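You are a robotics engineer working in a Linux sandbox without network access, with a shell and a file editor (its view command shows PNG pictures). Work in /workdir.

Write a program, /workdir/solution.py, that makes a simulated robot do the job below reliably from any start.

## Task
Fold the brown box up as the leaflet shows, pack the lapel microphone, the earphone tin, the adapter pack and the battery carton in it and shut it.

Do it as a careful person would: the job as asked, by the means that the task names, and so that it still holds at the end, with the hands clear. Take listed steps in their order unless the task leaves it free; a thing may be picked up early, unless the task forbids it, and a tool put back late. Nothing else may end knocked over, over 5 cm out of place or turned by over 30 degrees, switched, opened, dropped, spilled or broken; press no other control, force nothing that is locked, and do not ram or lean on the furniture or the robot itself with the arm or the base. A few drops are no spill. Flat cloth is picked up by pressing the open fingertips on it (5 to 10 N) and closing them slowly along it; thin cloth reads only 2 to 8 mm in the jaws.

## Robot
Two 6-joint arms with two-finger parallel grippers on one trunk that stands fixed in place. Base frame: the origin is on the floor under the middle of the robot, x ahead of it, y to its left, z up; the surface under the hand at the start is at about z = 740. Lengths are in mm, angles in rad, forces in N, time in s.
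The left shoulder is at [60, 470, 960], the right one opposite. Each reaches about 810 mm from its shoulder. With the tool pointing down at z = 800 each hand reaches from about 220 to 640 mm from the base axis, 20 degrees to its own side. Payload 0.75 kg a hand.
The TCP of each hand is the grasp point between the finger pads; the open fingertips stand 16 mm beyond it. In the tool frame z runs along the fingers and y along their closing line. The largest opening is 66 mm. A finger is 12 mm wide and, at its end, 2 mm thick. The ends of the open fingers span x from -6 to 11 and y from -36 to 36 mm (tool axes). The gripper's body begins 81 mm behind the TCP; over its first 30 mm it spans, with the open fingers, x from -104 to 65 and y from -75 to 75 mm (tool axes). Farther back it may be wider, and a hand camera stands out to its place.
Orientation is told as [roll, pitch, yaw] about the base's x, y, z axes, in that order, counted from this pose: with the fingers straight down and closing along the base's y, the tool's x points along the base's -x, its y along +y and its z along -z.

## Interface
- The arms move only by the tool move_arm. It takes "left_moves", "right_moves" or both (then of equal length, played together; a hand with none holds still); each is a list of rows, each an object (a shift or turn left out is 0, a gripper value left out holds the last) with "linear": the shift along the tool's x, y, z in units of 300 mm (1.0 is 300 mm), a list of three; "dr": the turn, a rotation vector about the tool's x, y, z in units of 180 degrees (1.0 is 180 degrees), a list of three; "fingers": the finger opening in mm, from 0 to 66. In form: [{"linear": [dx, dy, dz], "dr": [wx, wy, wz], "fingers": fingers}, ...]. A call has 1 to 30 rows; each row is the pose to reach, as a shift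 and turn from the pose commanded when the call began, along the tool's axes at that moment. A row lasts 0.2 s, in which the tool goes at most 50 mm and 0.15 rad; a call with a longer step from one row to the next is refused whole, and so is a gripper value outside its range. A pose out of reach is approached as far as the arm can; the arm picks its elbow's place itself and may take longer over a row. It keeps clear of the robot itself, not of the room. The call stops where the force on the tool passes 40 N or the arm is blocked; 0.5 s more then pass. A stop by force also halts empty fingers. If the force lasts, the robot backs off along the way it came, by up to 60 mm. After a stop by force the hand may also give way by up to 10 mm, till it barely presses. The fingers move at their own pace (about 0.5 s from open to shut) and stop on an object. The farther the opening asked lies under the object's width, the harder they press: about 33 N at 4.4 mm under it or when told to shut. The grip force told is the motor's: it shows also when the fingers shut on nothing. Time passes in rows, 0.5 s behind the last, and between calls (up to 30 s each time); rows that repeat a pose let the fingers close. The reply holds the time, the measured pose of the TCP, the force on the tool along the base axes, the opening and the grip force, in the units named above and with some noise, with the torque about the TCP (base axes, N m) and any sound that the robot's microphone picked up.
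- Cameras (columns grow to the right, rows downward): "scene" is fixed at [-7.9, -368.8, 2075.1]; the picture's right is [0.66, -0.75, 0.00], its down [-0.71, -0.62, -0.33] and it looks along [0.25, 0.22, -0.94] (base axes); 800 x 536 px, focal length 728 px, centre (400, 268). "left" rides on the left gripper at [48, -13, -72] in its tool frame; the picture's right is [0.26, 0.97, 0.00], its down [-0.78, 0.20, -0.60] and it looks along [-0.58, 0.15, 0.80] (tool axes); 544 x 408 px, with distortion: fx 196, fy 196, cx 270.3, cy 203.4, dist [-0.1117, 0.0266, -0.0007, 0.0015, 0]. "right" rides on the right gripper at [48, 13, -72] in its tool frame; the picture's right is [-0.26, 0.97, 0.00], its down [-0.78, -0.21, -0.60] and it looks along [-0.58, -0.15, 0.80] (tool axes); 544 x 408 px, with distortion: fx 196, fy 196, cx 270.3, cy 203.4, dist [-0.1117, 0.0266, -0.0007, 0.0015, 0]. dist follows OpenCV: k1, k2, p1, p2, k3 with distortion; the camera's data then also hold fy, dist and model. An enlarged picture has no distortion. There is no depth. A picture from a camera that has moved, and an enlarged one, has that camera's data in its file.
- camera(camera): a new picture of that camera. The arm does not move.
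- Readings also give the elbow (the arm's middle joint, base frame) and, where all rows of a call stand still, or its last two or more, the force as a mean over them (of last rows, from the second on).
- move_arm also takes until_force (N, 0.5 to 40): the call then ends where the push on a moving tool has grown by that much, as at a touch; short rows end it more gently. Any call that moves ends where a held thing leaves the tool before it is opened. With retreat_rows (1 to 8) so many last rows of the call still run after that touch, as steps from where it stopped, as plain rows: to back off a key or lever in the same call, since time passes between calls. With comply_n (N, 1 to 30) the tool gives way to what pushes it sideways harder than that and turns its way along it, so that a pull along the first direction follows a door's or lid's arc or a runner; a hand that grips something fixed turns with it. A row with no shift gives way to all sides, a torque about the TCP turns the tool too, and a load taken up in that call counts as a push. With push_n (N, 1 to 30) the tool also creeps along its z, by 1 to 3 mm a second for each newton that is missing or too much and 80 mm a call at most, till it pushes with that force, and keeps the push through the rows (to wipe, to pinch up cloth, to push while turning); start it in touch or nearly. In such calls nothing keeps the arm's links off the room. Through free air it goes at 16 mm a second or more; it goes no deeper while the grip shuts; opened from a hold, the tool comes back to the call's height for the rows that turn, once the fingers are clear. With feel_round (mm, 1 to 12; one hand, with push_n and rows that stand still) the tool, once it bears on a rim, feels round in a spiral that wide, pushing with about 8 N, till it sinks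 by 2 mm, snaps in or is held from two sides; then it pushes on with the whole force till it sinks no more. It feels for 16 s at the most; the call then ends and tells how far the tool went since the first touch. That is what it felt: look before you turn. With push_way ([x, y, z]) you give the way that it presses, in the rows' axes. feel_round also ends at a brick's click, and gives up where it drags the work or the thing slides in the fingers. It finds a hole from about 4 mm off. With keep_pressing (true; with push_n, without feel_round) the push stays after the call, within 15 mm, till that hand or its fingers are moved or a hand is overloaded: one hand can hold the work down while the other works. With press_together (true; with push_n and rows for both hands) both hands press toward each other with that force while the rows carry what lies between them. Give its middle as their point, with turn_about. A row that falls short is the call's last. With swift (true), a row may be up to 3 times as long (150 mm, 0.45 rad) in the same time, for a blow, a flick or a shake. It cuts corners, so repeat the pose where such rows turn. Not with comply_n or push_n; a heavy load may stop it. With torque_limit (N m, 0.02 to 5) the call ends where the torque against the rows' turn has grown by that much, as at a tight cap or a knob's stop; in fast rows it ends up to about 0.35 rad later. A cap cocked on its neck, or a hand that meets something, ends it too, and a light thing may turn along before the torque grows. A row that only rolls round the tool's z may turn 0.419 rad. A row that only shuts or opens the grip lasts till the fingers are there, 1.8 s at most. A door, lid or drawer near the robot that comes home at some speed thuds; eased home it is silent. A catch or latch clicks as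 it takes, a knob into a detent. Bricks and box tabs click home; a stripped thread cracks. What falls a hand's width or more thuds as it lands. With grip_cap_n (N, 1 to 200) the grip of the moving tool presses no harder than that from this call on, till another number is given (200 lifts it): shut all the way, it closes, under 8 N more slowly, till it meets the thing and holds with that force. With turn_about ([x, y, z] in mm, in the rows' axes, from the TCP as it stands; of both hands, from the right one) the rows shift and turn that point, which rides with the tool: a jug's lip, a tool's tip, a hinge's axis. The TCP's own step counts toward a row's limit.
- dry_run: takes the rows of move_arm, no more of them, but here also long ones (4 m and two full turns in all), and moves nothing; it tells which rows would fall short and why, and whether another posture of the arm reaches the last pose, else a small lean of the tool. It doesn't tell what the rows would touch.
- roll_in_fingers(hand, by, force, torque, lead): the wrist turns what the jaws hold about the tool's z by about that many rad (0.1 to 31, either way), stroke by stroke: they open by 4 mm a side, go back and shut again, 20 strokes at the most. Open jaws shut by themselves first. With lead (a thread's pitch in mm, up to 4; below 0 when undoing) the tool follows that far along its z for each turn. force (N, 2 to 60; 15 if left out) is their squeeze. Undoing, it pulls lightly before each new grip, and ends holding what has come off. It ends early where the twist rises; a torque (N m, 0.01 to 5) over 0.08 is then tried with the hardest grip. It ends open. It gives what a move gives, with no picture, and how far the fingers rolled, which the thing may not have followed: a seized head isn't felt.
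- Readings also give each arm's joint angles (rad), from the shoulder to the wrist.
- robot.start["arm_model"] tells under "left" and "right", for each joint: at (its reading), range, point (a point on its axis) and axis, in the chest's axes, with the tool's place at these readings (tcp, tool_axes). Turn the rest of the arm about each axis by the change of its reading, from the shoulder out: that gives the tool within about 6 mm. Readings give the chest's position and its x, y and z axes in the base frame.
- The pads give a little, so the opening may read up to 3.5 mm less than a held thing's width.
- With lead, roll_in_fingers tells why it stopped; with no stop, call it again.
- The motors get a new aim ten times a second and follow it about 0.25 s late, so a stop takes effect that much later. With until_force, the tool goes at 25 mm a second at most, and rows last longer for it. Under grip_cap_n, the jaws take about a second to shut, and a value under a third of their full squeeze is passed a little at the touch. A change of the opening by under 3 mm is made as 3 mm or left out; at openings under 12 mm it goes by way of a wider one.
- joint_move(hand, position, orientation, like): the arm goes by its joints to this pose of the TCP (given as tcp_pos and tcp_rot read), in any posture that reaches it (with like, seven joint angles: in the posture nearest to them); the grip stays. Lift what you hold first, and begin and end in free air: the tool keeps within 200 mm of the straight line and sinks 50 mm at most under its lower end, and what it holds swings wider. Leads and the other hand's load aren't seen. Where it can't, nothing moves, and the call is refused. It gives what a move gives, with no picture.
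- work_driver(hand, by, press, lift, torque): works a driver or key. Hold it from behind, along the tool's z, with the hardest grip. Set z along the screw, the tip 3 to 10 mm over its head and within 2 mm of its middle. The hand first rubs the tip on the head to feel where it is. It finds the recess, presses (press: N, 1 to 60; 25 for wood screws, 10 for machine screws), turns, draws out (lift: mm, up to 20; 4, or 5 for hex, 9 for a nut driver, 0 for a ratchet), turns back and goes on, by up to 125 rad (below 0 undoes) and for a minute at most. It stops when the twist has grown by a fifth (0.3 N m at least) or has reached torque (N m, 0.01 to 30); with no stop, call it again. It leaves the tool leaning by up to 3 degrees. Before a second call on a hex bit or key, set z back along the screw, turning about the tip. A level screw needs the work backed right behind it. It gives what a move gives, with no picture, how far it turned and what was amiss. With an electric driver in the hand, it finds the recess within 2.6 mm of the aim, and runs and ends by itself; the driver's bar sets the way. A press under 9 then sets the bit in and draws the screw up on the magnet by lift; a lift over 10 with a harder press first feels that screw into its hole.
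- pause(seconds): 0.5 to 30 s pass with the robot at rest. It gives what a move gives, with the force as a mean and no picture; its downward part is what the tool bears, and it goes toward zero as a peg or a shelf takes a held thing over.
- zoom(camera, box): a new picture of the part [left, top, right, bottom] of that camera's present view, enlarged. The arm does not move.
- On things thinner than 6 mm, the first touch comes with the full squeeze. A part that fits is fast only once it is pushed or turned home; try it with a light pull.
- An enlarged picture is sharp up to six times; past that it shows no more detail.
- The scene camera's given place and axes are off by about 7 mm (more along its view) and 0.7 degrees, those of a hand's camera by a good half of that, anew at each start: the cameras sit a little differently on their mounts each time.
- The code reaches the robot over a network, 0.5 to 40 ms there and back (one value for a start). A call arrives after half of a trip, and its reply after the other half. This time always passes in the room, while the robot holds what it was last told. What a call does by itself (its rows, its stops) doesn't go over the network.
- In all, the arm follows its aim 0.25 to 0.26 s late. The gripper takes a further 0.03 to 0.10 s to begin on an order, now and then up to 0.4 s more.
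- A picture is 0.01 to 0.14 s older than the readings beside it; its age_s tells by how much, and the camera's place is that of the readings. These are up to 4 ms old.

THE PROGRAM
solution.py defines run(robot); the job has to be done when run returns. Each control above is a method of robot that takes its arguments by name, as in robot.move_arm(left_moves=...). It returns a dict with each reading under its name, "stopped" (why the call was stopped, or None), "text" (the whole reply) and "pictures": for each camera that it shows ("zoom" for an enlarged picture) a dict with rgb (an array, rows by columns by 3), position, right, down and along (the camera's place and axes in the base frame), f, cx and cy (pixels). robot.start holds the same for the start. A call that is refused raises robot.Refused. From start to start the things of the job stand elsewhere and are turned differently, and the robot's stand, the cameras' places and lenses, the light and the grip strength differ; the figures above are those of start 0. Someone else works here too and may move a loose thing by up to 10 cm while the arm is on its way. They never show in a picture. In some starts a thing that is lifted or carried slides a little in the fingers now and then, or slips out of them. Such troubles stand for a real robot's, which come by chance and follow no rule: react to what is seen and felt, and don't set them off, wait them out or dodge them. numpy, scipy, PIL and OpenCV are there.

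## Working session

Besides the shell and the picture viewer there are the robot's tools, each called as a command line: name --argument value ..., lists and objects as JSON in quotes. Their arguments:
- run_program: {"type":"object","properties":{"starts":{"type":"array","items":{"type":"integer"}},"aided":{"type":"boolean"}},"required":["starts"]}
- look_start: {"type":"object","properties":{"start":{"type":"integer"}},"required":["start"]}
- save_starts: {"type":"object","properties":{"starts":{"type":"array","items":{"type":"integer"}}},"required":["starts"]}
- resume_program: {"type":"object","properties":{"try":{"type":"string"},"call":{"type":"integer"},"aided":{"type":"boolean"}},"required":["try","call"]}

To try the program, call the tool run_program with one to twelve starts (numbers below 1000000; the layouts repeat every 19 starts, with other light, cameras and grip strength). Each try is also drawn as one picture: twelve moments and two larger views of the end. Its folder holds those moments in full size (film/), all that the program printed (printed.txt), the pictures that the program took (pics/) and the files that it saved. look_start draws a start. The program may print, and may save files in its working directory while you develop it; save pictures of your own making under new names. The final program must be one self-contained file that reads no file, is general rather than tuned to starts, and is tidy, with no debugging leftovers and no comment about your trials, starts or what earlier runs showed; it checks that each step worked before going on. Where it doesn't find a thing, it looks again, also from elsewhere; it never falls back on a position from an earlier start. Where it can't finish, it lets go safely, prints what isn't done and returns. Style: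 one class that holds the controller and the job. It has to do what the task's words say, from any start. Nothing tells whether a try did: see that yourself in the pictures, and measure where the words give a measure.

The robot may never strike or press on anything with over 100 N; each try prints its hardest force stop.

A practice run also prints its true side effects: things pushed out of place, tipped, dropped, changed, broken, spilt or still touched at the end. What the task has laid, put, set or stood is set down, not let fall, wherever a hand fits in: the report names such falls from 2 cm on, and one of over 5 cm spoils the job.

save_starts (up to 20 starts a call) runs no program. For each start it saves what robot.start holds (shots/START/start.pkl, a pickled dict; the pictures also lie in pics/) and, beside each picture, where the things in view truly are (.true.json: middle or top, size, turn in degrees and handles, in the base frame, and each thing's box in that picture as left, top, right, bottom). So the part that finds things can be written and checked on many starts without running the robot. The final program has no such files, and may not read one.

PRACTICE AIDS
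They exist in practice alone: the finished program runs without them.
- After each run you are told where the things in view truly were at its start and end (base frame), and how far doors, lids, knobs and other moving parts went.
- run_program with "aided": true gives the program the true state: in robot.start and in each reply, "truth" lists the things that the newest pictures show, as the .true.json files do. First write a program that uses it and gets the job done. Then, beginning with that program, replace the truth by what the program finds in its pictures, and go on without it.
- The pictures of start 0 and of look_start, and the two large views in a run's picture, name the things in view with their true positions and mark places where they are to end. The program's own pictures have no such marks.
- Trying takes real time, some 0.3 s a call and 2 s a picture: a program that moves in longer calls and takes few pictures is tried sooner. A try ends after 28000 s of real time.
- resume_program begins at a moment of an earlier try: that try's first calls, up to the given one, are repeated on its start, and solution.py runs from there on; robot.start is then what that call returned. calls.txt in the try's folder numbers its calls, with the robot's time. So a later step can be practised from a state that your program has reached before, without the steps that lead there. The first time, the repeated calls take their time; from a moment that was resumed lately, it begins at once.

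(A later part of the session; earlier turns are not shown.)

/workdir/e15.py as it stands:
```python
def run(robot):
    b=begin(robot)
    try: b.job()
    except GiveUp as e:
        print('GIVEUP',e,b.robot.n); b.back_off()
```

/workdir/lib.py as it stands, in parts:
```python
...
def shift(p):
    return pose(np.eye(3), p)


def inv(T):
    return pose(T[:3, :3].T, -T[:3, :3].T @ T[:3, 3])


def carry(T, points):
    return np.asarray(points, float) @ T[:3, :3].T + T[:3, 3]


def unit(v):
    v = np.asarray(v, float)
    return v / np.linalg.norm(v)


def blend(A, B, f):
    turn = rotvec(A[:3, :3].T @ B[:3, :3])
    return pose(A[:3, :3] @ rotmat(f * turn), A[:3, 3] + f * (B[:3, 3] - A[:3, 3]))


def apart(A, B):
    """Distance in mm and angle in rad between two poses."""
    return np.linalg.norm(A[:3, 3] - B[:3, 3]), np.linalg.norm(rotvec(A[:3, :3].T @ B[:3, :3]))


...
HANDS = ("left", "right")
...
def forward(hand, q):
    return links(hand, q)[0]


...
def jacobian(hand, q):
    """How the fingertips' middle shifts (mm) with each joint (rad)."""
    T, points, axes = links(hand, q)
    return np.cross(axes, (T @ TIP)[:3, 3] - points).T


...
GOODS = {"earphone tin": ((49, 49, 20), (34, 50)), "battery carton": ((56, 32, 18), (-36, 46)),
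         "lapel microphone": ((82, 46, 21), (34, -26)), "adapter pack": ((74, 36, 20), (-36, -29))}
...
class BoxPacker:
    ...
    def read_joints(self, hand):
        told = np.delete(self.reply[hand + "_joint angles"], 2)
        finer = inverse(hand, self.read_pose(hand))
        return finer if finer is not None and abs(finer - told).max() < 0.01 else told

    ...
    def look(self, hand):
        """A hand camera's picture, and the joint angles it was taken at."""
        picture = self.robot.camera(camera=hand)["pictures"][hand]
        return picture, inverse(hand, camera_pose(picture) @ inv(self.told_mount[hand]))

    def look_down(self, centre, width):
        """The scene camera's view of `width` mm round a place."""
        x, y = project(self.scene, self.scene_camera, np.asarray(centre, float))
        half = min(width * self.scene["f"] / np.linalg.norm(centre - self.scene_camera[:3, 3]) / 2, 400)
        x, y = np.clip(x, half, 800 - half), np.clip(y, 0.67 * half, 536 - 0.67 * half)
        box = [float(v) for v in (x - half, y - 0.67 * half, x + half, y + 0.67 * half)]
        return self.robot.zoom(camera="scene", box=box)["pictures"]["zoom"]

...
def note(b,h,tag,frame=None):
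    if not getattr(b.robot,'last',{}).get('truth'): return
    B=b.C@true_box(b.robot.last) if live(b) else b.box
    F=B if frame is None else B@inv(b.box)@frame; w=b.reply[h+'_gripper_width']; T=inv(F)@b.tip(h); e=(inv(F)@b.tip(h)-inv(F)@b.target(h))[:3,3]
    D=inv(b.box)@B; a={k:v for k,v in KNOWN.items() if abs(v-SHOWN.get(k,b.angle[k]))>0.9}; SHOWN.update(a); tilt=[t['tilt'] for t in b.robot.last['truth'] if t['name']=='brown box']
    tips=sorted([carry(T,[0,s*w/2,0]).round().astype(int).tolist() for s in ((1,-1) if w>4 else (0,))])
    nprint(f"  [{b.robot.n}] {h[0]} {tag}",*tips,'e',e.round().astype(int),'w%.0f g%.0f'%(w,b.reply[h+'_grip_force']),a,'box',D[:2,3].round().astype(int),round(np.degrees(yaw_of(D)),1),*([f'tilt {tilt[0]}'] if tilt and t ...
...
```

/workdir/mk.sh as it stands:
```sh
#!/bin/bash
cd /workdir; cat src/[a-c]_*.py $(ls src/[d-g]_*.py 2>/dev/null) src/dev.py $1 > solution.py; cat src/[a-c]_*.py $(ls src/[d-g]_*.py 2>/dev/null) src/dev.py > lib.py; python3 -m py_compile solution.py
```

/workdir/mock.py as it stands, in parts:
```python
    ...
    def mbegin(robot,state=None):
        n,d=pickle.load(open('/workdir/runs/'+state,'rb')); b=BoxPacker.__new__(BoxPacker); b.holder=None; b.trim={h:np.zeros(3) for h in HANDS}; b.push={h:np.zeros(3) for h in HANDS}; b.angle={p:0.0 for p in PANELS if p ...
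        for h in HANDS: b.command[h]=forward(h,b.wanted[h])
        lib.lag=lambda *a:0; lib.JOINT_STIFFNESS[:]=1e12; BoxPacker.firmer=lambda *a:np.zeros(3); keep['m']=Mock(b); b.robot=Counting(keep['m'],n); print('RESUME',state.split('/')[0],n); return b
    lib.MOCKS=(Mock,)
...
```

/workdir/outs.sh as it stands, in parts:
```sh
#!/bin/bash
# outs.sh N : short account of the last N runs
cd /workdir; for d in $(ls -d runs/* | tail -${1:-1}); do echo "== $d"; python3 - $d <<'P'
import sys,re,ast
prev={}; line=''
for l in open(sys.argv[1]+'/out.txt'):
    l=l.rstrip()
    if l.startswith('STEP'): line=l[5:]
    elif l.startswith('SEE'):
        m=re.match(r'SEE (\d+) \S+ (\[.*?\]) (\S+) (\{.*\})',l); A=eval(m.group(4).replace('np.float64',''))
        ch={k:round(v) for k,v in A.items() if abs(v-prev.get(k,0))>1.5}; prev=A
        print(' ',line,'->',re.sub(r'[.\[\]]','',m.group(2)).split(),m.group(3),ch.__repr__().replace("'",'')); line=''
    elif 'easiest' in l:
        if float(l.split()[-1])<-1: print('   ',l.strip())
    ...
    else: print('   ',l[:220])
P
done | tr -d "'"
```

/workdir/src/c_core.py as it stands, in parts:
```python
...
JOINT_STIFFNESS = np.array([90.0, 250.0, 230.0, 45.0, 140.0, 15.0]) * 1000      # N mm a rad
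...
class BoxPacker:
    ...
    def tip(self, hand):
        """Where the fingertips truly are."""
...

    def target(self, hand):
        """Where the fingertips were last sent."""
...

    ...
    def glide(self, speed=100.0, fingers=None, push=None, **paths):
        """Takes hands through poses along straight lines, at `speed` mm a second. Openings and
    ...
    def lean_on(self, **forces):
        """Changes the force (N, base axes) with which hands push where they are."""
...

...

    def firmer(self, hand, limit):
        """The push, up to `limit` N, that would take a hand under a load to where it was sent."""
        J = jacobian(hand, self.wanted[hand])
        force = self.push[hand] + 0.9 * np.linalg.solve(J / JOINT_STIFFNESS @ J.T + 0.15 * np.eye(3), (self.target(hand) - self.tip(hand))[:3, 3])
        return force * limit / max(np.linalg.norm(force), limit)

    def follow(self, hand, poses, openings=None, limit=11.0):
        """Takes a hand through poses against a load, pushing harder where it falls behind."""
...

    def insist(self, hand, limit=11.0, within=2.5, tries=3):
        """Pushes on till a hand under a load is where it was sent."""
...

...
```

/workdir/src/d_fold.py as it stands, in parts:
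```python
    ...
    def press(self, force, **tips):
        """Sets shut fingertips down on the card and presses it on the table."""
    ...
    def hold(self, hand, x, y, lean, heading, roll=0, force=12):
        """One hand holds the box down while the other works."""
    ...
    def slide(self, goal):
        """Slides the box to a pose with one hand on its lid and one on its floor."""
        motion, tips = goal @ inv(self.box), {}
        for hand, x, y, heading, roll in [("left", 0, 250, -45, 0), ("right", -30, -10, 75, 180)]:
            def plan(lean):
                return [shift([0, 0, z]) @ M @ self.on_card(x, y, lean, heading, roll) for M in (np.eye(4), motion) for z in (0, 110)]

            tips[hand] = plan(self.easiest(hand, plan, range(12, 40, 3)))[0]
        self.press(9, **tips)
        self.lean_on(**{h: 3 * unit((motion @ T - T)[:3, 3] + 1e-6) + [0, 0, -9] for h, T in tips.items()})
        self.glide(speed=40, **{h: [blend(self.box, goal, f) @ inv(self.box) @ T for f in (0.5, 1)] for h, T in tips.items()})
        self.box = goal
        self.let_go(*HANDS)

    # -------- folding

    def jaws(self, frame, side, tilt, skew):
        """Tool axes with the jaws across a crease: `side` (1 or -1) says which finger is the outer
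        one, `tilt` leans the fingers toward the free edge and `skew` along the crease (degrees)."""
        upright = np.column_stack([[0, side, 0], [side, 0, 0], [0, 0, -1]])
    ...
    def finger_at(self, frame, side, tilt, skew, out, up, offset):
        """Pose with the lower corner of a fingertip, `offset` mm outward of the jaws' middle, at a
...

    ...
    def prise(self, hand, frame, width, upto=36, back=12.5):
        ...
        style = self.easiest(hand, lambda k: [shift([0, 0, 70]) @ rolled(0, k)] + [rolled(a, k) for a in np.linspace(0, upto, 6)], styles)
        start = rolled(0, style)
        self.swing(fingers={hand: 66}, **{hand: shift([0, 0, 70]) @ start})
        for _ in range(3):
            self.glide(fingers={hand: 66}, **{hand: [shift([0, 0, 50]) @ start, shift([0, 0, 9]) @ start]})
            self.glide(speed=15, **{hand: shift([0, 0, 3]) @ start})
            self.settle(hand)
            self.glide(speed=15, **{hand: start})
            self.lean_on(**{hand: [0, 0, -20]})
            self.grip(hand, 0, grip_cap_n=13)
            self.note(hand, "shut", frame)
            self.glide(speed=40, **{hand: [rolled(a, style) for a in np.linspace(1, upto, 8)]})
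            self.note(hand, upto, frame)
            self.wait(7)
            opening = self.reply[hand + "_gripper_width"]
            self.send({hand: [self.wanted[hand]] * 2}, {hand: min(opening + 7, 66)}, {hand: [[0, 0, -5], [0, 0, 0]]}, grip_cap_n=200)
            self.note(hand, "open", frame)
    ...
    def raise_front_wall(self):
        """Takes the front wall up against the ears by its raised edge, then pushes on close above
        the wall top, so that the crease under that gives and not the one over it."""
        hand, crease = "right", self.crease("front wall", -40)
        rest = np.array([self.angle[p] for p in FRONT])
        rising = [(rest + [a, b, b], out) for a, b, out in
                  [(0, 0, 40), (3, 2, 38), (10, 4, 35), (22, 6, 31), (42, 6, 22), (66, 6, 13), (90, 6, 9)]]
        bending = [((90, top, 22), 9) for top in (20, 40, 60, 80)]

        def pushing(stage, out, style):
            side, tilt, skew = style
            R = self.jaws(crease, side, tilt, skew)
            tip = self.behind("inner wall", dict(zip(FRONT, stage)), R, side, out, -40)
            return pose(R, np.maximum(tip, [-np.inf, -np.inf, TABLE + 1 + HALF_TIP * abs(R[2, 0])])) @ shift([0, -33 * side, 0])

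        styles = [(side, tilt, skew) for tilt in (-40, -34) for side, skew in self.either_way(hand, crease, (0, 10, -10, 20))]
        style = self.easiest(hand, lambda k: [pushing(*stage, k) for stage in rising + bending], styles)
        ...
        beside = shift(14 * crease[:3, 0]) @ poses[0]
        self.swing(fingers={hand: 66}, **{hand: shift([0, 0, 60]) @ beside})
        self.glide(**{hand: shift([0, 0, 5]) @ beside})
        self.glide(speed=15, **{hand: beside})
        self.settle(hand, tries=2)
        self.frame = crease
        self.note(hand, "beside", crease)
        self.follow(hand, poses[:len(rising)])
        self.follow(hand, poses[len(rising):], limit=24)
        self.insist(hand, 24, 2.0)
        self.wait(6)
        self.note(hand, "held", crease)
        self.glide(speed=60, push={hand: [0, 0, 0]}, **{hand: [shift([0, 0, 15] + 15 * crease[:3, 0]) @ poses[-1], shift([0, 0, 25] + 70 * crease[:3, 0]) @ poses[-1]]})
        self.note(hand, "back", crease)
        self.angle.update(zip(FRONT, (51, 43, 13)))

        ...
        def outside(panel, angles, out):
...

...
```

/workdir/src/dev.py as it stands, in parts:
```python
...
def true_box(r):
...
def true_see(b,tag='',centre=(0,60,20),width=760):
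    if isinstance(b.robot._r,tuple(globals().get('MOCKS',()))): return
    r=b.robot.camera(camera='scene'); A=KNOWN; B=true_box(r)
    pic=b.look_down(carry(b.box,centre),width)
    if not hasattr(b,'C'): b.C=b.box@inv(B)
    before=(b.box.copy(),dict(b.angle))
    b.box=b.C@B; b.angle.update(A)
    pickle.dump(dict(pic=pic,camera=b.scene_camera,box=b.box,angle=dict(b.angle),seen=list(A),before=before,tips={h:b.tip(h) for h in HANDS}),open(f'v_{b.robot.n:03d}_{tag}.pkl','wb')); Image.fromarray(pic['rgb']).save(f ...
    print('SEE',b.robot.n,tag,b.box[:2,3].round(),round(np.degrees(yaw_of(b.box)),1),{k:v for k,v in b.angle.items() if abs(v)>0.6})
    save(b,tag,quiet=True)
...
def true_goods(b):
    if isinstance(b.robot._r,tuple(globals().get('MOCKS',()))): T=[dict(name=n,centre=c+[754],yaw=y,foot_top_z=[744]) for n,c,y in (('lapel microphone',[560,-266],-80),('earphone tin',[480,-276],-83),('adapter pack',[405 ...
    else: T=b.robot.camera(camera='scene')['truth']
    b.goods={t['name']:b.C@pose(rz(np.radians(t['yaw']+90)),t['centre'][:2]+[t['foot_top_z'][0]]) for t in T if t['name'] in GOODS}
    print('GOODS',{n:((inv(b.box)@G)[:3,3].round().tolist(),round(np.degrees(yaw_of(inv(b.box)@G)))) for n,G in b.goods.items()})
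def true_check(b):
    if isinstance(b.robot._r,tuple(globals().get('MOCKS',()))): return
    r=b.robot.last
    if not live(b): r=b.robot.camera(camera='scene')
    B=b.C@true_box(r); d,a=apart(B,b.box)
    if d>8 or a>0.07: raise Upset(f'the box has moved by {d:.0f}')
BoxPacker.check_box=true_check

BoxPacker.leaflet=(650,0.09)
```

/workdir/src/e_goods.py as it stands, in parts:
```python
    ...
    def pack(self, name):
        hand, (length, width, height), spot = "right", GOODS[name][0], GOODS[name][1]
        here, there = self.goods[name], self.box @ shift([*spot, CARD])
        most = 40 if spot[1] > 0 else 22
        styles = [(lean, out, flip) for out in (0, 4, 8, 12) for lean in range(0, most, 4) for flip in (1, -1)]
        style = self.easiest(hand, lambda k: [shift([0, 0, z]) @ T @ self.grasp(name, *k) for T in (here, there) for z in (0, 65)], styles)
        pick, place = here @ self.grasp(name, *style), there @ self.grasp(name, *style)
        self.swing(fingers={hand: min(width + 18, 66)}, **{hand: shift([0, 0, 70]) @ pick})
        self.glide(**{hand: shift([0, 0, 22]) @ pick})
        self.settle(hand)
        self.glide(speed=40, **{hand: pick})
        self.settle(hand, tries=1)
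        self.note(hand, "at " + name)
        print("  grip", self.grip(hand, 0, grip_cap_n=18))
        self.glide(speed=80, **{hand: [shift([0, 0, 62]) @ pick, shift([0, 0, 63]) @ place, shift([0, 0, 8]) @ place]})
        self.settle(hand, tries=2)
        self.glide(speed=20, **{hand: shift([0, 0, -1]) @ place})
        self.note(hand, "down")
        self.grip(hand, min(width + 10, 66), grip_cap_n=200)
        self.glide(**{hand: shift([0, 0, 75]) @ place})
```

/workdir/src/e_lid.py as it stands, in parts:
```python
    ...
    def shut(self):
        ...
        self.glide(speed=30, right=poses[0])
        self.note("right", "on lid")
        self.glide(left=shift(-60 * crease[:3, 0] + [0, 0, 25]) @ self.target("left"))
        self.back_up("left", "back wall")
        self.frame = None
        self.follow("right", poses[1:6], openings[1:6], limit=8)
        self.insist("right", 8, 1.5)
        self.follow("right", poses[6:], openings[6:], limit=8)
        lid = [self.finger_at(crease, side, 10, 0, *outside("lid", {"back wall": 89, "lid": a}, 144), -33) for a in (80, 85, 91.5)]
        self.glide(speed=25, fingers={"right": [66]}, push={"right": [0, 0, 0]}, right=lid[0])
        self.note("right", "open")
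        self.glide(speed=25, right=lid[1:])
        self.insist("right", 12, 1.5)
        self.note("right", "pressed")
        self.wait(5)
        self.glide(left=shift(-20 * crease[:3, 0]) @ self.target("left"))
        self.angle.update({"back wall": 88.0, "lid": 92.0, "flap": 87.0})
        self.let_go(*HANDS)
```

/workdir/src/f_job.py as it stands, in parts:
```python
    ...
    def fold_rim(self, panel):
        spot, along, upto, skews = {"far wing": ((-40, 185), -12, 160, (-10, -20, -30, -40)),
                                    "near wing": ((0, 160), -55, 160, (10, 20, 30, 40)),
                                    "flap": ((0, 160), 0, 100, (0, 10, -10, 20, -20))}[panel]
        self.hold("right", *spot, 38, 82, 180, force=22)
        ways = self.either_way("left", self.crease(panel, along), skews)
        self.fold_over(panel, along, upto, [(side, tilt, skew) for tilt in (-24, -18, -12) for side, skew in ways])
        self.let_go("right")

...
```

```bash
cd /workdir; python3 - <<'E'
import re
def sub(f,a,b):
    s=open(f).read(); assert s.count(a)==1,(f,a,s.count(a)); open(f,'w').write(s.replace(a,b))
f='src/d_fold.py'
sub(f,'''        self.press(9, **tips)
        self.lean_on(**{h: 3 * unit((motion @ T - T)[:3, 3] + 1e-6) + [0, 0, -9] for h, T in tips.items()})
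        self.glide(speed=40, **{h: [blend(self.box, goal, f) @ inv(self.box) @ T for f in (0.5, 1)] for h, T in tips.items()})
        self.box = goal
''','''        self.press(9, **tips)
        tips = {h: shift((self.tip(h) - T)[:3, 3] * [1, 1, 0]) @ T for h, T in tips.items()}
        self.lean_on(**{h: 4 * unit((motion @ T - T)[:3, 3] + 1e-6) + [0, 0, -9] for h, T in tips.items()})
        self.glide(speed=40, **{h: [blend(self.box, goal, f) @ inv(self.box) @ T for f in (0.5, 1)] for h, T in tips.items()})
        for _ in range(5):
            self.note("left", f"slid {self.push['left'].round()}"), self.note("right", f"slid {self.push['right'].round()}")
            if max(np.linalg.norm((self.tip(h) - self.target(h))[:2, 3]) for h in HANDS) < 2.5:
                break
            self.lean_on(**{h: [*self.firmer(h, 18, [1, 1, 0])[:2], -9] for h in HANDS})
        self.box = goal
''')
sub(f,'self.lean_on(**{hand: [0, 0, -20]})','self.lean_on(**{hand: [0, 0, -17]})')
sub(f,'''        rising = [(rest + [a, b, b], out) for a, b, out in
                  [(0, 0, 40), (3, 2, 38), (10, 4, 35), (22, 6, 31), (42, 6, 22), (66, 6, 13), (90, 6, 9)]]
        bending = [((90, top, 22), 9) for top in (20, 40, 60, 80)]
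''','''        rising = [(rest, 40 if rest[0] < 20 else 24)]
        rising += [([a, rest[1] + b, rest[2] + b], out) for a, b, out in
                   [(3, 2, 38), (10, 4, 35), (22, 6, 31), (42, 6, 22), (66, 6, 15), (90, 6, 13)] if a > rest[0] + 1]
        bending = [((90, top, 22), out) for top, out in [(20, 13), (40, 13), (60, 12), (80, 10)]]
''')
sub(f,'''        self.follow(hand, poses[len(rising):], limit=24)
        self.insist(hand, 24, 2.0)
''','''        for T in poses[len(rising):]:
            self.follow(hand, [T], limit=22)
            self.insist(hand, 22, 4.0)
''')
f='src/c_core.py'
sub(f,'''    def firmer(self, hand, limit):
        """The push, up to `limit` N, that would take a hand under a load to where it was sent."""
        J = jacobian(hand, self.wanted[hand])
        force = self.push[hand] + 0.9 * np.linalg.solve(J / JOINT_STIFFNESS @ J.T + 0.15 * np.eye(3), (self.target(hand) - self.tip(hand))[:3, 3])
''','''    def firmer(self, hand, limit, axes=1):
        """The push, up to `limit` N, that would take a hand under a load to where it was sent."""
        J, miss = jacobian(hand, self.wanted[hand]), (self.target(hand) - self.tip(hand))[:3, 3] * axes
        force = self.push[hand] + 0.9 * np.linalg.solve(J / JOINT_STIFFNESS @ J.T + 0.15 * np.eye(3), miss)
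''')
f='src/f_job.py'
sub(f,'''"far wing": ((-40, 185), -12, 160,''','''"far wing": ((-15, 165), -22, 160,''')
sub(f,'self.hold("right", *spot, 38, 82, 180, force=22)','self.hold("right", *spot, 35, 82, 180, force=18)')
f='src/e_lid.py'
sub(f,'''        lid = [self.finger_at(crease, side, 10, 0, *outside("lid", {"back wall": 89, "lid": a}, 144), -33) for a in (80, 85, 91.5)]
        self.glide(speed=25, fingers={"right": [66]}, push={"right": [0, 0, 0]}, right=lid[0])
        self.note("right", "open")
        self.glide(speed=25, right=lid[1:])
        self.insist("right", 12, 1.5)
''','''        pressing = [(80, -28, 38), (80.5, -22, 45), (81, -10, 52), (82, 2, 56), (84, 12, 58), (88, 12, 58), (91.5, 12, 58)]
        poses = [self.finger_at(crease, side, tilt, 0, *outside("lid", {"back wall": 89, "lid": lid}, 144), -opening / 2) for lid, tilt, opening in pressing]
        self.follow("right", poses, [opening for *_, opening in pressing], limit=8)
        self.insist("right", 12, 1.5)
''')
E
grep -n "slip\|left the" runs/047_start12/notes.txt | head; ./notes.sh 745 830 047_start12 | cut -c1-200; sed -i 's/BoxPacker.firmer=lambda \*a:np.zeros(3)/BoxPacker.firmer=lambda *a,**k:np.zeros(3)/' mock.py srch.py; ./mk.sh e15.py; python3 mockall.py 430 630 90 -55 0 raise slide wing flap shut
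```

```text
196:  slip 415
197:  slip 416
368:  slip 803
SEE 745 lift_the_lid [443. -54.] -1.6 {front wall: 89.5,wall top: 80.4,inner wall: 98.6,back wall: 17.3,lid: -1.1,flap: 60.1,near side: 90.8,near front ear: 89.6,near back ear: 86.8,near wing: 89.7,fa
STEP raise the back wall 745
 easiest right (32,np.int64(85)) 14.1
SEE 761 raise_the_back_wall [443. -54.] -1.6 {front wall: 89.5,wall top: 80.5,inner wall: 98.6,back wall: 38.2,flap: 60.1,near side: 90.8,near front ear: 89.6,near back ear: 87.0,near wing: 89.7,far s
GOODS {lapel microphone: ([201.0,-211.0,4.0],-1),earphone tin: ([120.0,-206.0,4.0],-4),adapter pack: ([46.0,-201.0,4.0],-7),battery carton: ([-21.0,-197.0,4.0],0)}
GOODS {lapel microphone: ([201.0,-211.0,4.0],-1),earphone tin: ([120.0,-206.0,4.0],-4),adapter pack: ([46.0,-201.0,4.0],-7),battery carton: ([-21.0,-197.0,4.0],0)}
 easiest right (20,0,1) 2.2
 [768] r at earphone tin [87,-202,11] [153,-206,10] e [0 0 0] w66 g0 box [0 0] 0.2
 grip 47.9
 [773] r down [10,51,10] [58,51,9] e [0 -1 1] w48 g16 box [0 0] 0.2
GOODS {lapel microphone: ([201.0,-211.0,4.0],-1),earphone tin: ([33.0,48.0,3.0],0),adapter pack: ([46.0,-201.0,4.0],-7),battery carton: ([-21.0,-197.0,4.0],0)}
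 easiest right (0,0,-1) 1.3
 [785] r at battery carton [-45,-195,12] [4,-195,12] e [1 2 1] w50 g0 box [0 0] 0.2
 grip 31.2
 [790] r down [-52,47,10] [-21,47,11] e [-1 1 2] w31 g16 box [0 0] 0.2
GOODS {lapel microphone: ([201.0,-211.0,4.0],-1),earphone tin: ([33.0,48.0,3.0],0),adapter pack: ([46.0,-201.0,4.0],-7),battery carton: ([-37.0,45.0,3.0],-1)}
 easiest right (16,4,1) 0.1
 [801] r at lapel microphone [169,-209,9] [233,-211,13] e [0 0 0] w64 g0 box [0 0] 0.2
 grip 45.8
 slip 803
 [807] r down [35,-23,11] e [1 2 2] w0 g9 box [0 0] 0.2
GOODS {lapel microphone: ([67.0,-66.0,3.0],1),earphone tin: ([33.0,48.0,3.0],0),adapter pack: ([46.0,-201.0,4.0],-7),battery carton: ([-37.0,45.0,3.0],-1)}
 easiest right (0,0,1) 15.2
 [819] r at adapter pack [18,-197,10] [73,-204,10] e [0 0 -1] w56 g0 box [0 0] 0.2
 grip 35.2
 [824] r down [-50,-27,13] [-15,-27,13] e [3 2 4] w35 g16 box [0 0] 0.2
GOODS {lapel microphone: ([67.0,-66.0,3.0],1),earphone tin: ([33.0,48.0,3.0],0),adapter pack: ([-33.0,-27.0,3.0],1),battery carton: ([-37.0,45.0,3.0],-1)}
SEE 830 packed [443. -54.] -1.6 {front wall: 89.5,wall top: 80.5,inner wall: 98.6,back wall: 38.1,flap: 60.0,near side: 90.8,near front ear: 89.6,near back ear: 87.0,near wing: 89.7,far side: 89.9,far
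STEP shut the lid 830
 easiest right -1 16.7
raise front  {}
slide  {}
prise near wing  {}
prise far wing  {}
prise flap  {}
fold far wing  {'left lim': (6.9, 93)}
fold near wing  {'right lim': (6.9, 114)}
fold flap  {'right lim': (6.9, 139)}
shut  {'l flap/cam': (-1.2, 162), 'r lid/cam': (5.2, 186), 'r flap/cam': (5.5, 186)}
```

```bash
cd /workdir; python3 - <<'E'
def sub(f,a,b):
    s=open(f).read(); assert s.count(a)==1,(f,a,s.count(a)); open(f,'w').write(s.replace(a,b))
f='src/dev.py'
sub(f,"""    else: T=b.robot.camera(camera='scene')['truth']
""","""    else:
        T=b.robot.camera(camera='scene')['truth']; pic=b.look_down(carry(b.box,(20,-110,20)),640)
        pickle.dump(dict(pic=pic,camera=b.scene_camera,box=b.box,angle=dict(b.angle),truth=[t for t in T if t['name'] in GOODS],C=b.C),open(f'g_{b.robot.n:03d}.pkl','wb'))
""")
sub(f,"""    B=b.C@true_box(r); d,a=apart(B,b.box)
""","""    B=b.C@true_box(r); d,a=apart(B,b.box)
    if b.robot.n%3==0:
        pic=b.look_down(carry(b.box,(0,60,20)),760)
        pickle.dump(dict(pic=pic,camera=b.scene_camera,box=B,angle={**b.angle,**KNOWN},before=(b.box.copy(),dict(b.angle)),joints={h:b.read_joints(h)+b.zero[h] for h in HANDS}),open(f'c_{b.robot.n:03d}.pkl','wb'))
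""")
open(f,'a').write('''
def hover_note(b,hand,name):
    if isinstance(b.robot._r,tuple(globals().get('MOCKS',()))): return
    hp,q=b.look(hand); T=b.robot.last['truth']; pic=b.look_down(b.goods[name][:3,3],300)
    pickle.dump(dict(hand=hp,hand_camera=forward(hand,q+b.zero[hand])@b.mount[hand],pic=pic,camera=b.scene_camera,name=name,truth=[t for t in T if t['name'] in GOODS],C=b.C,joints={h:b.read_joints(h)+b.zero[h] for h in HANDS}),open(f'h_{b.robot.n:03d}.pkl','wb'))
BoxPacker.hover_note=hover_note
''')
f='src/e_goods.py'
sub(f,'''        self.glide(**{hand: shift([0, 0, 22]) @ pick})
''','''        self.hover_note(hand, name)
        self.glide(**{hand: shift([0, 0, 22]) @ pick})
''')
sub(f,'grip_cap_n=18','grip_cap_n=25')
f='src/dev.py'
sub(f,"before=before,tips=","before=before,joints={h:b.read_joints(h)+b.zero[h] for h in HANDS},tips=")
E
./mk.sh e15.py
```

```text
(no output)
```

run_program --starts '[1,2,3,5]' --aided true

```text
start 1: the program ran to its end; ended at 866 s after 462 calls; force stops 0; side effects: none; picture: runs/048_start1/film.png
truly, at the start (base frame, mm): brown box middle [440.0, 44.0, 741.0], turned -10.0 degrees; lapel microphone middle [540.0, -281.0, 754.0], turned -82.0 degrees; brown box inside top [440.0, 45.0, 743.0], turned -10.0 degrees; earphone tin middle [459.0, -288.0, 754.0], turned -85.0 degrees; adapter pack middle [385.0, -295.0, 754.0], turned -88.0 degrees; battery carton middle [318.0, -302.0, 753.0], turned -81.0 degrees; goods tray middle [432.0, -291.0, 745.0], turned -85.0 degrees; brown box left side middle [320.0, 64.0, 741.0], turned to 0.0 degrees (shut 90.0, open 0.0); brown box left front ear middle [301.0, -52.0, 741.0], turned to -0.0 degrees (shut 90.0, open 0.0); brown box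 front wall middle [420.0, -71.0, 741.0], turned to -0.0 degrees (shut 90.0, open 0.0); brown box left back ear middle [340.0, 178.0, 741.0], turned to 0.0 degrees (shut 90.0, open 0.0); brown box wall top middle [416.0, -98.0, 741.0], turned to -0.0 degrees (shut 90.0, open 0.0); brown box inner wall middle [411.0, -125.0, 741.0], turned to 0.0 degrees (shut 90.0, open 0.0); brown box back wall middle [460.0, 158.0, 741.0], turned to -0.0 degrees (shut 90.0, open 0.0); brown box right front ear middle [539.0, -93.0, 741.0], turned to -0.0 degrees (shut 90.0, open 0.0); brown box right side middle [559.0, 23.0, 741.0], turned to 0.0 degrees (shut 90.0, open 0.0)
truly, at the end (base frame, mm): brown box middle [435.0, 95.0, 741.0], turned 1.0 degrees; lapel microphone middle [540.0, -281.0, 754.0], turned -82.0 degrees; brown box inside top [435.0, 96.0, 743.0], turned 1.0 degrees; earphone tin middle [459.0, -288.0, 754.0], turned -85.0 degrees; adapter pack middle [385.0, -295.0, 754.0], turned -88.0 degrees; battery carton middle [318.0, -302.0, 753.0], turned -81.0 degrees; brown box lid flap middle [429.0, 428.0, 742.0], turned to 0.0 degrees (shut 90.0, open 0.0); brown box left lid wing middle [320.0, 323.0, 742.0], turned to 0.1 degrees (shut 90.0, open 0.0); brown box lid middle [431.0, 322.0, 742.0], turned to -0.2 degrees (shut 90.0, open 0.0); goods tray middle [432.0, -291.0, 745.0], turned -85.0 degrees; brown box right lid wing middle [542.0, 327.0, 742.0], turned to 0.1 degrees (shut 90.0, open 0.0); brown box left back ear middle [354.0, 183.0, 774.0], turned to 86.9 degrees (shut 90.0, open 0.0); brown box back wall middle [433.0, 211.0, 742.0], turned to 0.1 degrees (shut 90.0, open 0.0)
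truly, parts that move: brown box left side turns from 90 (shut) to 0 (open) degrees: 0 at the start, 0 to 151.5 on the way, 69.4 at the end; brown box left front ear turns from 90 (shut) to 0 (open) degrees: -0 at the start, -47 to 150.5 on the way, 88.5 at the end; brown box front wall turns from 90 (shut) to 0 (open) degrees: -0 at the start, -0.3 to 109.3 on the way, 62.8 at the end; brown box left back ear turns from 90 (shut) to 0 (open) degrees: 0 at the start, -47 to 146.5 on the way, 86.9 at the end; brown box wall top turns from 90 (shut) to 0 (open) degrees: -0 at the start, -0 to 20.5 on the way, 7.1 at the end; brown box inner wall turns from 90 (shut) to 0 (open) degrees: 0 at the start, -0.1 to 18.1 on the way, 7.2 at the end; brown box back wall turns from 90 (shut) to 0 (open) degrees: -0 at the start, -0 to 0.2 on the way, 0.1 at the end; brown box right front ear turns from 90 (shut) to 0 (open) degrees: -0 at the start, -29 to 151.7 on the way, 89.3 at the end

start 2: the program ran to its end; ended at 758 s after 388 calls; force stops 0; side effects: none; picture: runs/048_start2/film.png
truly, at the start (base frame, mm): brown box middle [436.0, 49.0, 741.0], turned 1.0 degrees; lapel microphone middle [528.0, -280.0, 754.0], turned -84.0 degrees; brown box inside top [436.0, 51.0, 743.0], turned 1.0 degrees; earphone tin middle [447.0, -283.0, 754.0], turned -87.0 degrees; adapter pack middle [372.0, -287.0, 754.0], turned -90.0 degrees; battery carton middle [305.0, -290.0, 753.0], turned -83.0 degrees; goods tray middle [420.0, -285.0, 745.0], turned -87.0 degrees; brown box left side middle [314.0, 47.0, 741.0], turned to 0.0 degrees (shut 90.0, open 0.0); brown box left back ear middle [312.0, 163.0, 741.0], turned to 0.0 degrees (shut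 90.0, open 0.0); brown box left front ear middle [317.0, -71.0, 741.0], turned to -0.0 degrees (shut 90.0, open 0.0); brown box inner wall middle [439.0, -122.0, 741.0], turned to 0.0 degrees (shut 90.0, open 0.0); brown box back wall middle [433.0, 166.0, 741.0], turned to -0.0 degrees (shut 90.0, open 0.0); brown box front wall middle [438.0, -67.0, 741.0], turned to -0.0 degrees (shut 90.0, open 0.0); brown box wall top middle [439.0, -95.0, 741.0], turned to -0.0 degrees (shut 90.0, open 0.0); brown box left lid wing middle [320.0, 278.0, 741.0], turned to 0.0 degrees (shut 90.0, open 0.0); brown box lid middle [431.0, 277.0, 741.0], turned to 0.0 degrees (shut 90.0, open 0.0)
truly, at the end (base frame, mm): brown box middle [429.0, 94.0, 742.0], turned 3.0 degrees; lapel microphone middle [528.0, -280.0, 754.0], turned -84.0 degrees; brown box inside top [429.0, 96.0, 743.0], turned 3.0 degrees; earphone tin middle [447.0, -283.0, 754.0], turned -87.0 degrees; adapter pack middle [372.0, -287.0, 754.0], turned -90.0 degrees; battery carton middle [305.0, -290.0, 753.0], turned -83.0 degrees; brown box lid flap middle [413.0, 427.0, 742.0], turned to 0.1 degrees (shut 90.0, open 0.0); brown box left lid wing middle [307.0, 319.0, 742.0], turned to 0.2 degrees (shut 90.0, open 0.0); brown box lid middle [418.0, 321.0, 741.0], turned to 0.0 degrees (shut 90.0, open 0.0); goods tray middle [420.0, -285.0, 745.0], turned -87.0 degrees; brown box right lid wing middle [529.0, 330.0, 742.0], turned to 0.1 degrees (shut 90.0, open 0.0); brown box left back ear middle [304.0, 204.0, 749.0], turned to 0.1 degrees (shut 90.0, open 0.0); brown box back wall middle [423.0, 210.0, 741.0], turned to -0.0 degrees (shut 90.0, open 0.0)
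truly, parts that move: brown box left side turns from 90 (shut) to 0 (open) degrees: 0 at the start, 0 to 39.4 on the way, 17.8 at the end; brown box left back ear turns from 90 (shut) to 0 (open) degrees: 0 at the start, 0 to 0.3 on the way, 0.1 at the end; brown box left front ear turns from 90 (shut) to 0 (open) degrees: -0 at the start, -0 to -0 on the way, -0 at the end; brown box inner wall turns from 90 (shut) to 0 (open) degrees: 0 at the start, -0.1 to 20.8 on the way, 6.6 at the end; brown box back wall turns from 90 (shut) to 0 (open) degrees: -0 at the start, -0 to 0.1 on the way, -0 at the end; brown box front wall turns from 90 (shut) to 0 (open) degrees: -0 at the start, -0.2 to 0.1 on the way, -0 at the end; brown box wall top turns from 90 (shut) to 0 (open) degrees: -0 at the start, -0 to 13.6 on the way, 1.6 at the end; brown box left lid wing turns from 90 (shut) to 0 (open) degrees: 0 at the start, 0 to 0.2 on the way, 0.2 at the end

start 3: the program ran to its end; ended at 1481 s after 832 calls; force stops 0; side effects: none; picture: runs/048_start3/film.png
truly, at the start (base frame, mm): brown box middle [486.0, 36.0, 741.0], turned -11.0 degrees; lapel microphone middle [630.0, -289.0, 754.0], turned -85.0 degrees; brown box inside top [487.0, 38.0, 743.0], turned -11.0 degrees; earphone tin middle [549.0, -292.0, 754.0], turned -88.0 degrees; adapter pack middle [474.0, -295.0, 754.0], turned -91.0 degrees; battery carton middle [407.0, -298.0, 753.0], turned -84.0 degrees; brown box left side middle [368.0, 59.0, 741.0], turned to 0.0 degrees (shut 90.0, open 0.0); goods tray middle [522.0, -293.0, 745.0], turned -88.0 degrees; brown box left back ear middle [390.0, 173.0, 741.0], turned to 0.0 degrees (shut 90.0, open 0.0);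 brown box left front ear middle [345.0, -56.0, 741.0], turned to -0.0 degrees (shut 90.0, open 0.0); brown box back wall middle [509.0, 150.0, 741.0], turned to -0.0 degrees (shut 90.0, open 0.0); brown box front wall middle [464.0, -78.0, 741.0], turned to -0.0 degrees (shut 90.0, open 0.0); brown box wall top middle [459.0, -106.0, 741.0], turned to -0.0 degrees (shut 90.0, open 0.0); brown box inner wall middle [454.0, -133.0, 741.0], turned to 0.0 degrees (shut 90.0, open 0.0); brown box left lid wing middle [421.0, 283.0, 741.0], turned to 0.0 degrees (shut 90.0, open 0.0); brown box right side middle [605.0, 13.0, 741.0], turned to 0.0 degrees (shut 90.0, open 0.0)
truly, at the end (base frame, mm): brown box middle [446.0, -57.0, 741.0], turned -1.0 degrees; brown box inside top [446.0, -56.0, 743.0], turned -1.0 degrees; goods tray middle [522.0, -293.0, 745.0], turned -88.0 degrees
truly, parts that move: brown box left side turns from 90 (shut) to 0 (open) degrees: 0 at the start, 0 to 152.2 on the way, 89.8 at the end; brown box left back ear turns from 90 (shut) to 0 (open) degrees: 0 at the start, -49.4 to 146.2 on the way, 89.4 at the end; brown box left front ear turns from 90 (shut) to 0 (open) degrees: -0 at the start, -49.5 to 143.3 on the way, 89.6 at the end; brown box back wall turns from 90 (shut) to 0 (open) degrees: -0 at the start, -0.1 to 90.5 on the way, 87.5 at the end; brown box front wall turns from 90 (shut) to 0 (open) degrees: -0 at the start, -0.3 to 91.8 on the way, 89.5 at the end; brown box wall top turns from 90 (shut) to 0 (open) degrees: -0 at the start, -2 to 97.6 on the way, 80.4 at the end; brown box inner wall turns from 90 (shut) to 0 (open) degrees: 0 at the start, -0.1 to 109.7 on the way, 98.6 at the end; brown box left lid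 wing turns from 90 (shut) to 0 (open) degrees: 0 at the start, 0 to 147.5 on the way, 87.7 at the end

start 5: the program ran to its end; ended at 1629 s after 908 calls; force stops 0; side effects: none; picture: runs/048_start5/film.png
truly, at the start (base frame, mm): brown box middle [454.0, 42.0, 741.0], turned 6.0 degrees; lapel microphone middle [523.0, -265.0, 754.0], turned -86.0 degrees; brown box inside top [453.0, 43.0, 743.0], turned 6.0 degrees; earphone tin middle [442.0, -267.0, 754.0], turned -89.0 degrees; adapter pack middle [367.0, -269.0, 754.0], turned -92.0 degrees; battery carton middle [300.0, -270.0, 753.0], turned -85.0 degrees; brown box left side middle [333.0, 29.0, 741.0], turned to 0.0 degrees (shut 90.0, open 0.0); goods tray middle [415.0, -268.0, 745.0], turned -89.0 degrees; brown box left front ear middle [346.0, -88.0, 741.0], turned to -0.0 degrees (shut 90.0, open 0.0); brown box left back ear middle [321.0, 144.0, 741.0], turned to 0.0 degrees (shut 90.0, open 0.0); brown box front wall middle [466.0, -74.0, 741.0], turned to -0.0 degrees (shut 90.0, open 0.0); brown box inner wall middle [472.0, -129.0, 741.0], turned to 0.0 degrees (shut 90.0, open 0.0); brown box wall top middle [469.0, -102.0, 741.0], turned to -0.0 degrees (shut 90.0, open 0.0); brown box back wall middle [441.0, 157.0, 741.0], turned to -0.0 degrees (shut 90.0, open 0.0); brown box left lid wing middle [318.0, 259.0, 741.0], turned to 0.0 degrees (shut 90.0, open 0.0); brown box right side middle [574.0, 55.0, 741.0], turned to 0.0 degrees (shut 90.0, open 0.0)
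truly, at the end (base frame, mm): brown box middle [426.0, -41.0, 741.0], turned 4.0 degrees; lapel microphone middle [461.0, -66.0, 753.0], turned -86.0 degrees; brown box inside top [426.0, -39.0, 743.0], turned 4.0 degrees; goods tray middle [415.0, -268.0, 745.0], turned -89.0 degrees
truly, parts that move: brown box left side turns from 90 (shut) to 0 (open) degrees: 0 at the start, 0 to 149.6 on the way, 89.5 at the end; brown box left front ear turns from 90 (shut) to 0 (open) degrees: -0 at the start, -40.3 to 145.1 on the way, 89.6 at the end; brown box left back ear turns from 90 (shut) to 0 (open) degrees: 0 at the start, -40.3 to 145.9 on the way, 89.4 at the end; brown box front wall turns from 90 (shut) to 0 (open) degrees: -0 at the start, -0.2 to 91.2 on the way, 89.5 at the end; brown box inner wall turns from 90 (shut) to 0 (open) degrees: 0 at the start, 0 to 109.2 on the way, 98 at the end; brown box wall top turns from 90 (shut) to 0 (open) degrees: -0 at the start, -0 to 98.4 on the way, 81.9 at the end; brown box back wall turns from 90 (shut) to 0 (open) degrees: -0 at the start, -0.1 to 90.5 on the way, 87.5 at the end; brown box left lid wing turns from 90 (shut) to 0 (open) degrees: 0 at the start, 0 to 160.4 on the way, 89.7 at the end
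```

```bash
cd /workdir; ./outs.sh 4 | cut -c1-210
```

```text
== runs/048_start1
    cal rms 0.58 fingers [ 0.6 -0.4 -0.2  0.2  0.2 -0.2 -0.2 -0.3 -0.4 -0.2  0.7  0.3  0.3 -0.1 -0.1  0.2  0.3 -0.1 -0.9  0.6] box [442.97  46.68 740.  ] -9.23
   -> [443, 47] -9.2 {}
    edge 250.0 foot (np.float64(660.9674568762459), np.float64(-0.19999999999999998)) x 430
  slide the box 35 -> [436, 86] -3.4 {}
  lift the front edge 53 -> [437, 86] -3.2 {wall top: 2, inner wall: 5}
  lift the near side 80 -> [437, 88] -2.5 {near side: 14}
  lift the far side 104 -> [436, 91] -1.3 {}
  lift the far side 154 -> [430, 94] 2.3 {far side: 17}
  fold the near side 200 -> [433, 95] 1.3 {near side: 86, near front ear: -21, near back ear: -21}
  fold the far side 234 -> [431, 96] 1.7 {far side: 87, far front ear: -13, far back ear: -13}
  fold the near front ear 267 -> [433, 96] 1.8 {near side: 84, near front ear: 86}
  fold the far front ear 290 -> [432, 96] 1.7 {far side: 84, far front ear: 87}
  fold the near back ear 314 -> [434, 97] 1.9 {near back ear: 87}
  fold the far back ear 338 -> [435, 99] 2.0 {far back ear: 88}
  raise the front wall 363 -> [436, 98] 1.9 {front wall: 63, wall top: 7, inner wall: 7, near side: 69, near front ear: 88, far side: 71, far front ear: 89}
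  raise the front wall 397 -> [436, 98] 1.7 {}
  raise the front wall 428 -> [437, 97] 1.5 {}
    GIVEUP raise the front wall 459
== runs/048_start2
    cal rms 0.95 fingers [ 1.5  0.1  0.1 -0.  -0.4 -0.3 -0.6 -0.6 -0.6 -0.3  0.5  0.3  0.2 -0.1 -0.1 -0.1 -0.  -0.3 -0.9  0.6] box [433.47  50.04 740.  ] 1.44
   -> [433, 50] 1.4 {}
    edge 244.0 foot (np.float64(635.4688572663632), np.float64(-0.03999999999999998)) x 430
  slide the box 34 -> [435, 87] 1.8 {}
  lift the front edge 53 -> [435, 87] 1.8 {wall top: 2, inner wall: 6}
  lift the near side 77 -> [433, 88] 2.7 {}
  lift the near side 127 -> [430, 87] 3.6 {near side: 5}
  lift the near side 176 -> [429, 89] 4.5 {near side: 18}
  lift the far side 198 -> [426, 91] 5.9 {}
  lift the far side 248 -> [422, 92] 7.6 {}
  slide the box 299 -> [434, 90] 4.1 {}
  slide the box 317 -> [430, 92] 1.3 {}
  lift the far side 335 -> [427, 95] 3.1 {}
    GIVEUP lift the far side 385
== runs/048_start3
    cal rms 1.14 fingers [ 1.2 -0.1  0.1 -0.1 -0.5 -0.9 -0.5 -0.1  0.1  0.3  0.7  0.6  0.5  0.1 -0.2 -0.1  0.3  0.4  0.   1.5] box [486.31  38.06 740.  ] -10.58
   -> [486, 38] -10.6 {}
    edge 344.0 foot (np.float64(722.3100501043598), np.float64(-0.019999999999999962)) x 430
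  slide the box 34 -> [427, 93] -5.0 {}
  slide the box 53 -> [429, 91] -4.1 {}
  slide the box 71 -> [431, 91] -3.4 {}
  lift the front edge 89 -> [431, 91] -3.3 {inner wall: 5}
  lift the near side 114 -> [432, 92] -3.3 {near side: 15}
  lift the far side 138 -> [425, 94] 0.2 {far side: 16}
  fold the near side 176 -> [426, 93] -0.8 {near side: 90, near front ear: -26, near back ear: -26}
  fold the far side 210 -> [424, 94] 0.6 {far side: 87, far front ear: -12, far back ear: -12}
  fold the near front ear 242 -> [425, 94] 0.8 {near side: 88, near front ear: 85}
  fold the far front ear 267 -> [425, 94] 0.8 {far side: 83, far front ear: 88}
  fold the near back ear 291 -> [426, 94] 0.5 {near back ear: 87}
  fold the far back ear 315 -> [426, 94] 0.6 {far back ear: 88}
  raise the front wall 338 -> [427, 93] 0.5 {front wall: 51, wall top: 43, inner wall: 8, far side: 87}
  lock the front wall 370 -> [429, 95] 0.9 {front wall: 90, wall top: 80, inner wall: 99, near side: 90, near front ear: 90, far side: 90, far front ear: 90}
  slide the box 403 -> [430, -47] -0.1 {}
  lift the near wing 421 -> [430, -48] -0.7 {near wing: 17}
  lift the far wing 441 -> [432, -46] -0.7 {far wing: 2}
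  lift the far wing 490 -> [430, -43] 1.7 {far wing: 17}
  lift the flap 526 -> [430, -43] 1.5 {flap: 14}
  fold the far wing 550 -> [433, -41] 2.7 {far wing: 96}
  fold the near wing 585 -> [430, -42] -0.1 {near wing: 87}
  fold the flap 613 -> [429, -42] -0.2 {flap: 61}
  slide the box 638 -> [447, -54] -0.7 {}
  lift the lid 651 -> [447, -53] -0.6 {back wall: 18}
  raise the back wall 678 -> [447, -53] -0.6 {back wall: 38}
   -> [447, -53] -0.6 {}
  shut the lid 779 -> [447, -55] -0.6 {back wall: 88, lid: 93, flap: 86, near back ear: 89}
== runs/048_start5
    cal rms 0.55 fingers [ 0.8 -0.2  0.3  0.3  0.1 -0.4 -0.4 -0.2  0.   0.5  0.1 -0.  -0.1 -0.3 -0.1 -0.2  0.2  0.1 -0.2  1. ] box [455.8   40.54 740.  ] 6.33
   -> [456, 41] 6.3 {}
    edge 244.0 foot (np.float64(679.7987017184378), np.float64(-0.24)) x 430
  slide the box 34 -> [437, 89] 1.2 {}
  lift the front edge 51 -> [438, 88] 1.4 {wall top: 3, inner wall: 5}
  lift the near side 75 -> [437, 91] 2.4 {near side: 14}
  lift the far side 125 -> [430, 93] 5.5 {far side: 17}
  fold the near side 174 -> [432, 93] 4.4 {near side: 89, near front ear: -20, near back ear: -20}
  fold the far side 207 -> [430, 96] 5.6 {far side: 90, far front ear: -23, far back ear: -23}
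  fold the near front ear 240 -> [432, 96] 5.8 {near side: 87, near front ear: 86}
  fold the far front ear 264 -> [433, 95] 5.8 {far side: 86, far front ear: 86}
  fold the near back ear 288 -> [433, 95] 5.8 {near back ear: 87}
  fold the far back ear 311 -> [433, 95] 5.8 {far back ear: 87}
  raise the front wall 336 -> [434, 95] 5.8 {front wall: 50, wall top: 47, inner wall: 8, far side: 88}
  lock the front wall 367 -> [435, 96] 5.6 {front wall: 90, wall top: 80, inner wall: 99, near side: 90, near front ear: 90, far side: 90, far front ear: 90}
  slide the box 401 -> [434, -43] 0.6 {}
  slide the box 418 -> [430, -59] 0.3 {}
  lift the near wing 437 -> [427, -57] 1.9 {near wing: 6}
  lift the near wing 485 -> [427, -55] 2.1 {near wing: 18}
  lift the far wing 510 -> [428, -54] 1.7 {}
  lift the far wing 562 -> [426, -49] 4.1 {far wing: 16}
  lift the flap 607 -> [426, -49] 4.1 {flap: 16}
  fold the far wing 631 -> [429, -47] 5.2 {far wing: 100}
  fold the near wing 664 -> [427, -47] 4.6 {near wing: 94}
  fold the flap 697 -> [428, -46] 4.7 {flap: 60}
  lift the lid 722 -> [428, -45] 4.1 {back wall: 18, near wing: 90}
  raise the back wall 750 -> [429, -45] 4.1 {back wall: 38}
   -> [429, -45] 4.1 {}
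  shut the lid 853 -> [428, -42] 4.1 {back wall: 88, lid: 94, flap: 85, near back ear: 89, far back ear: 89}
```

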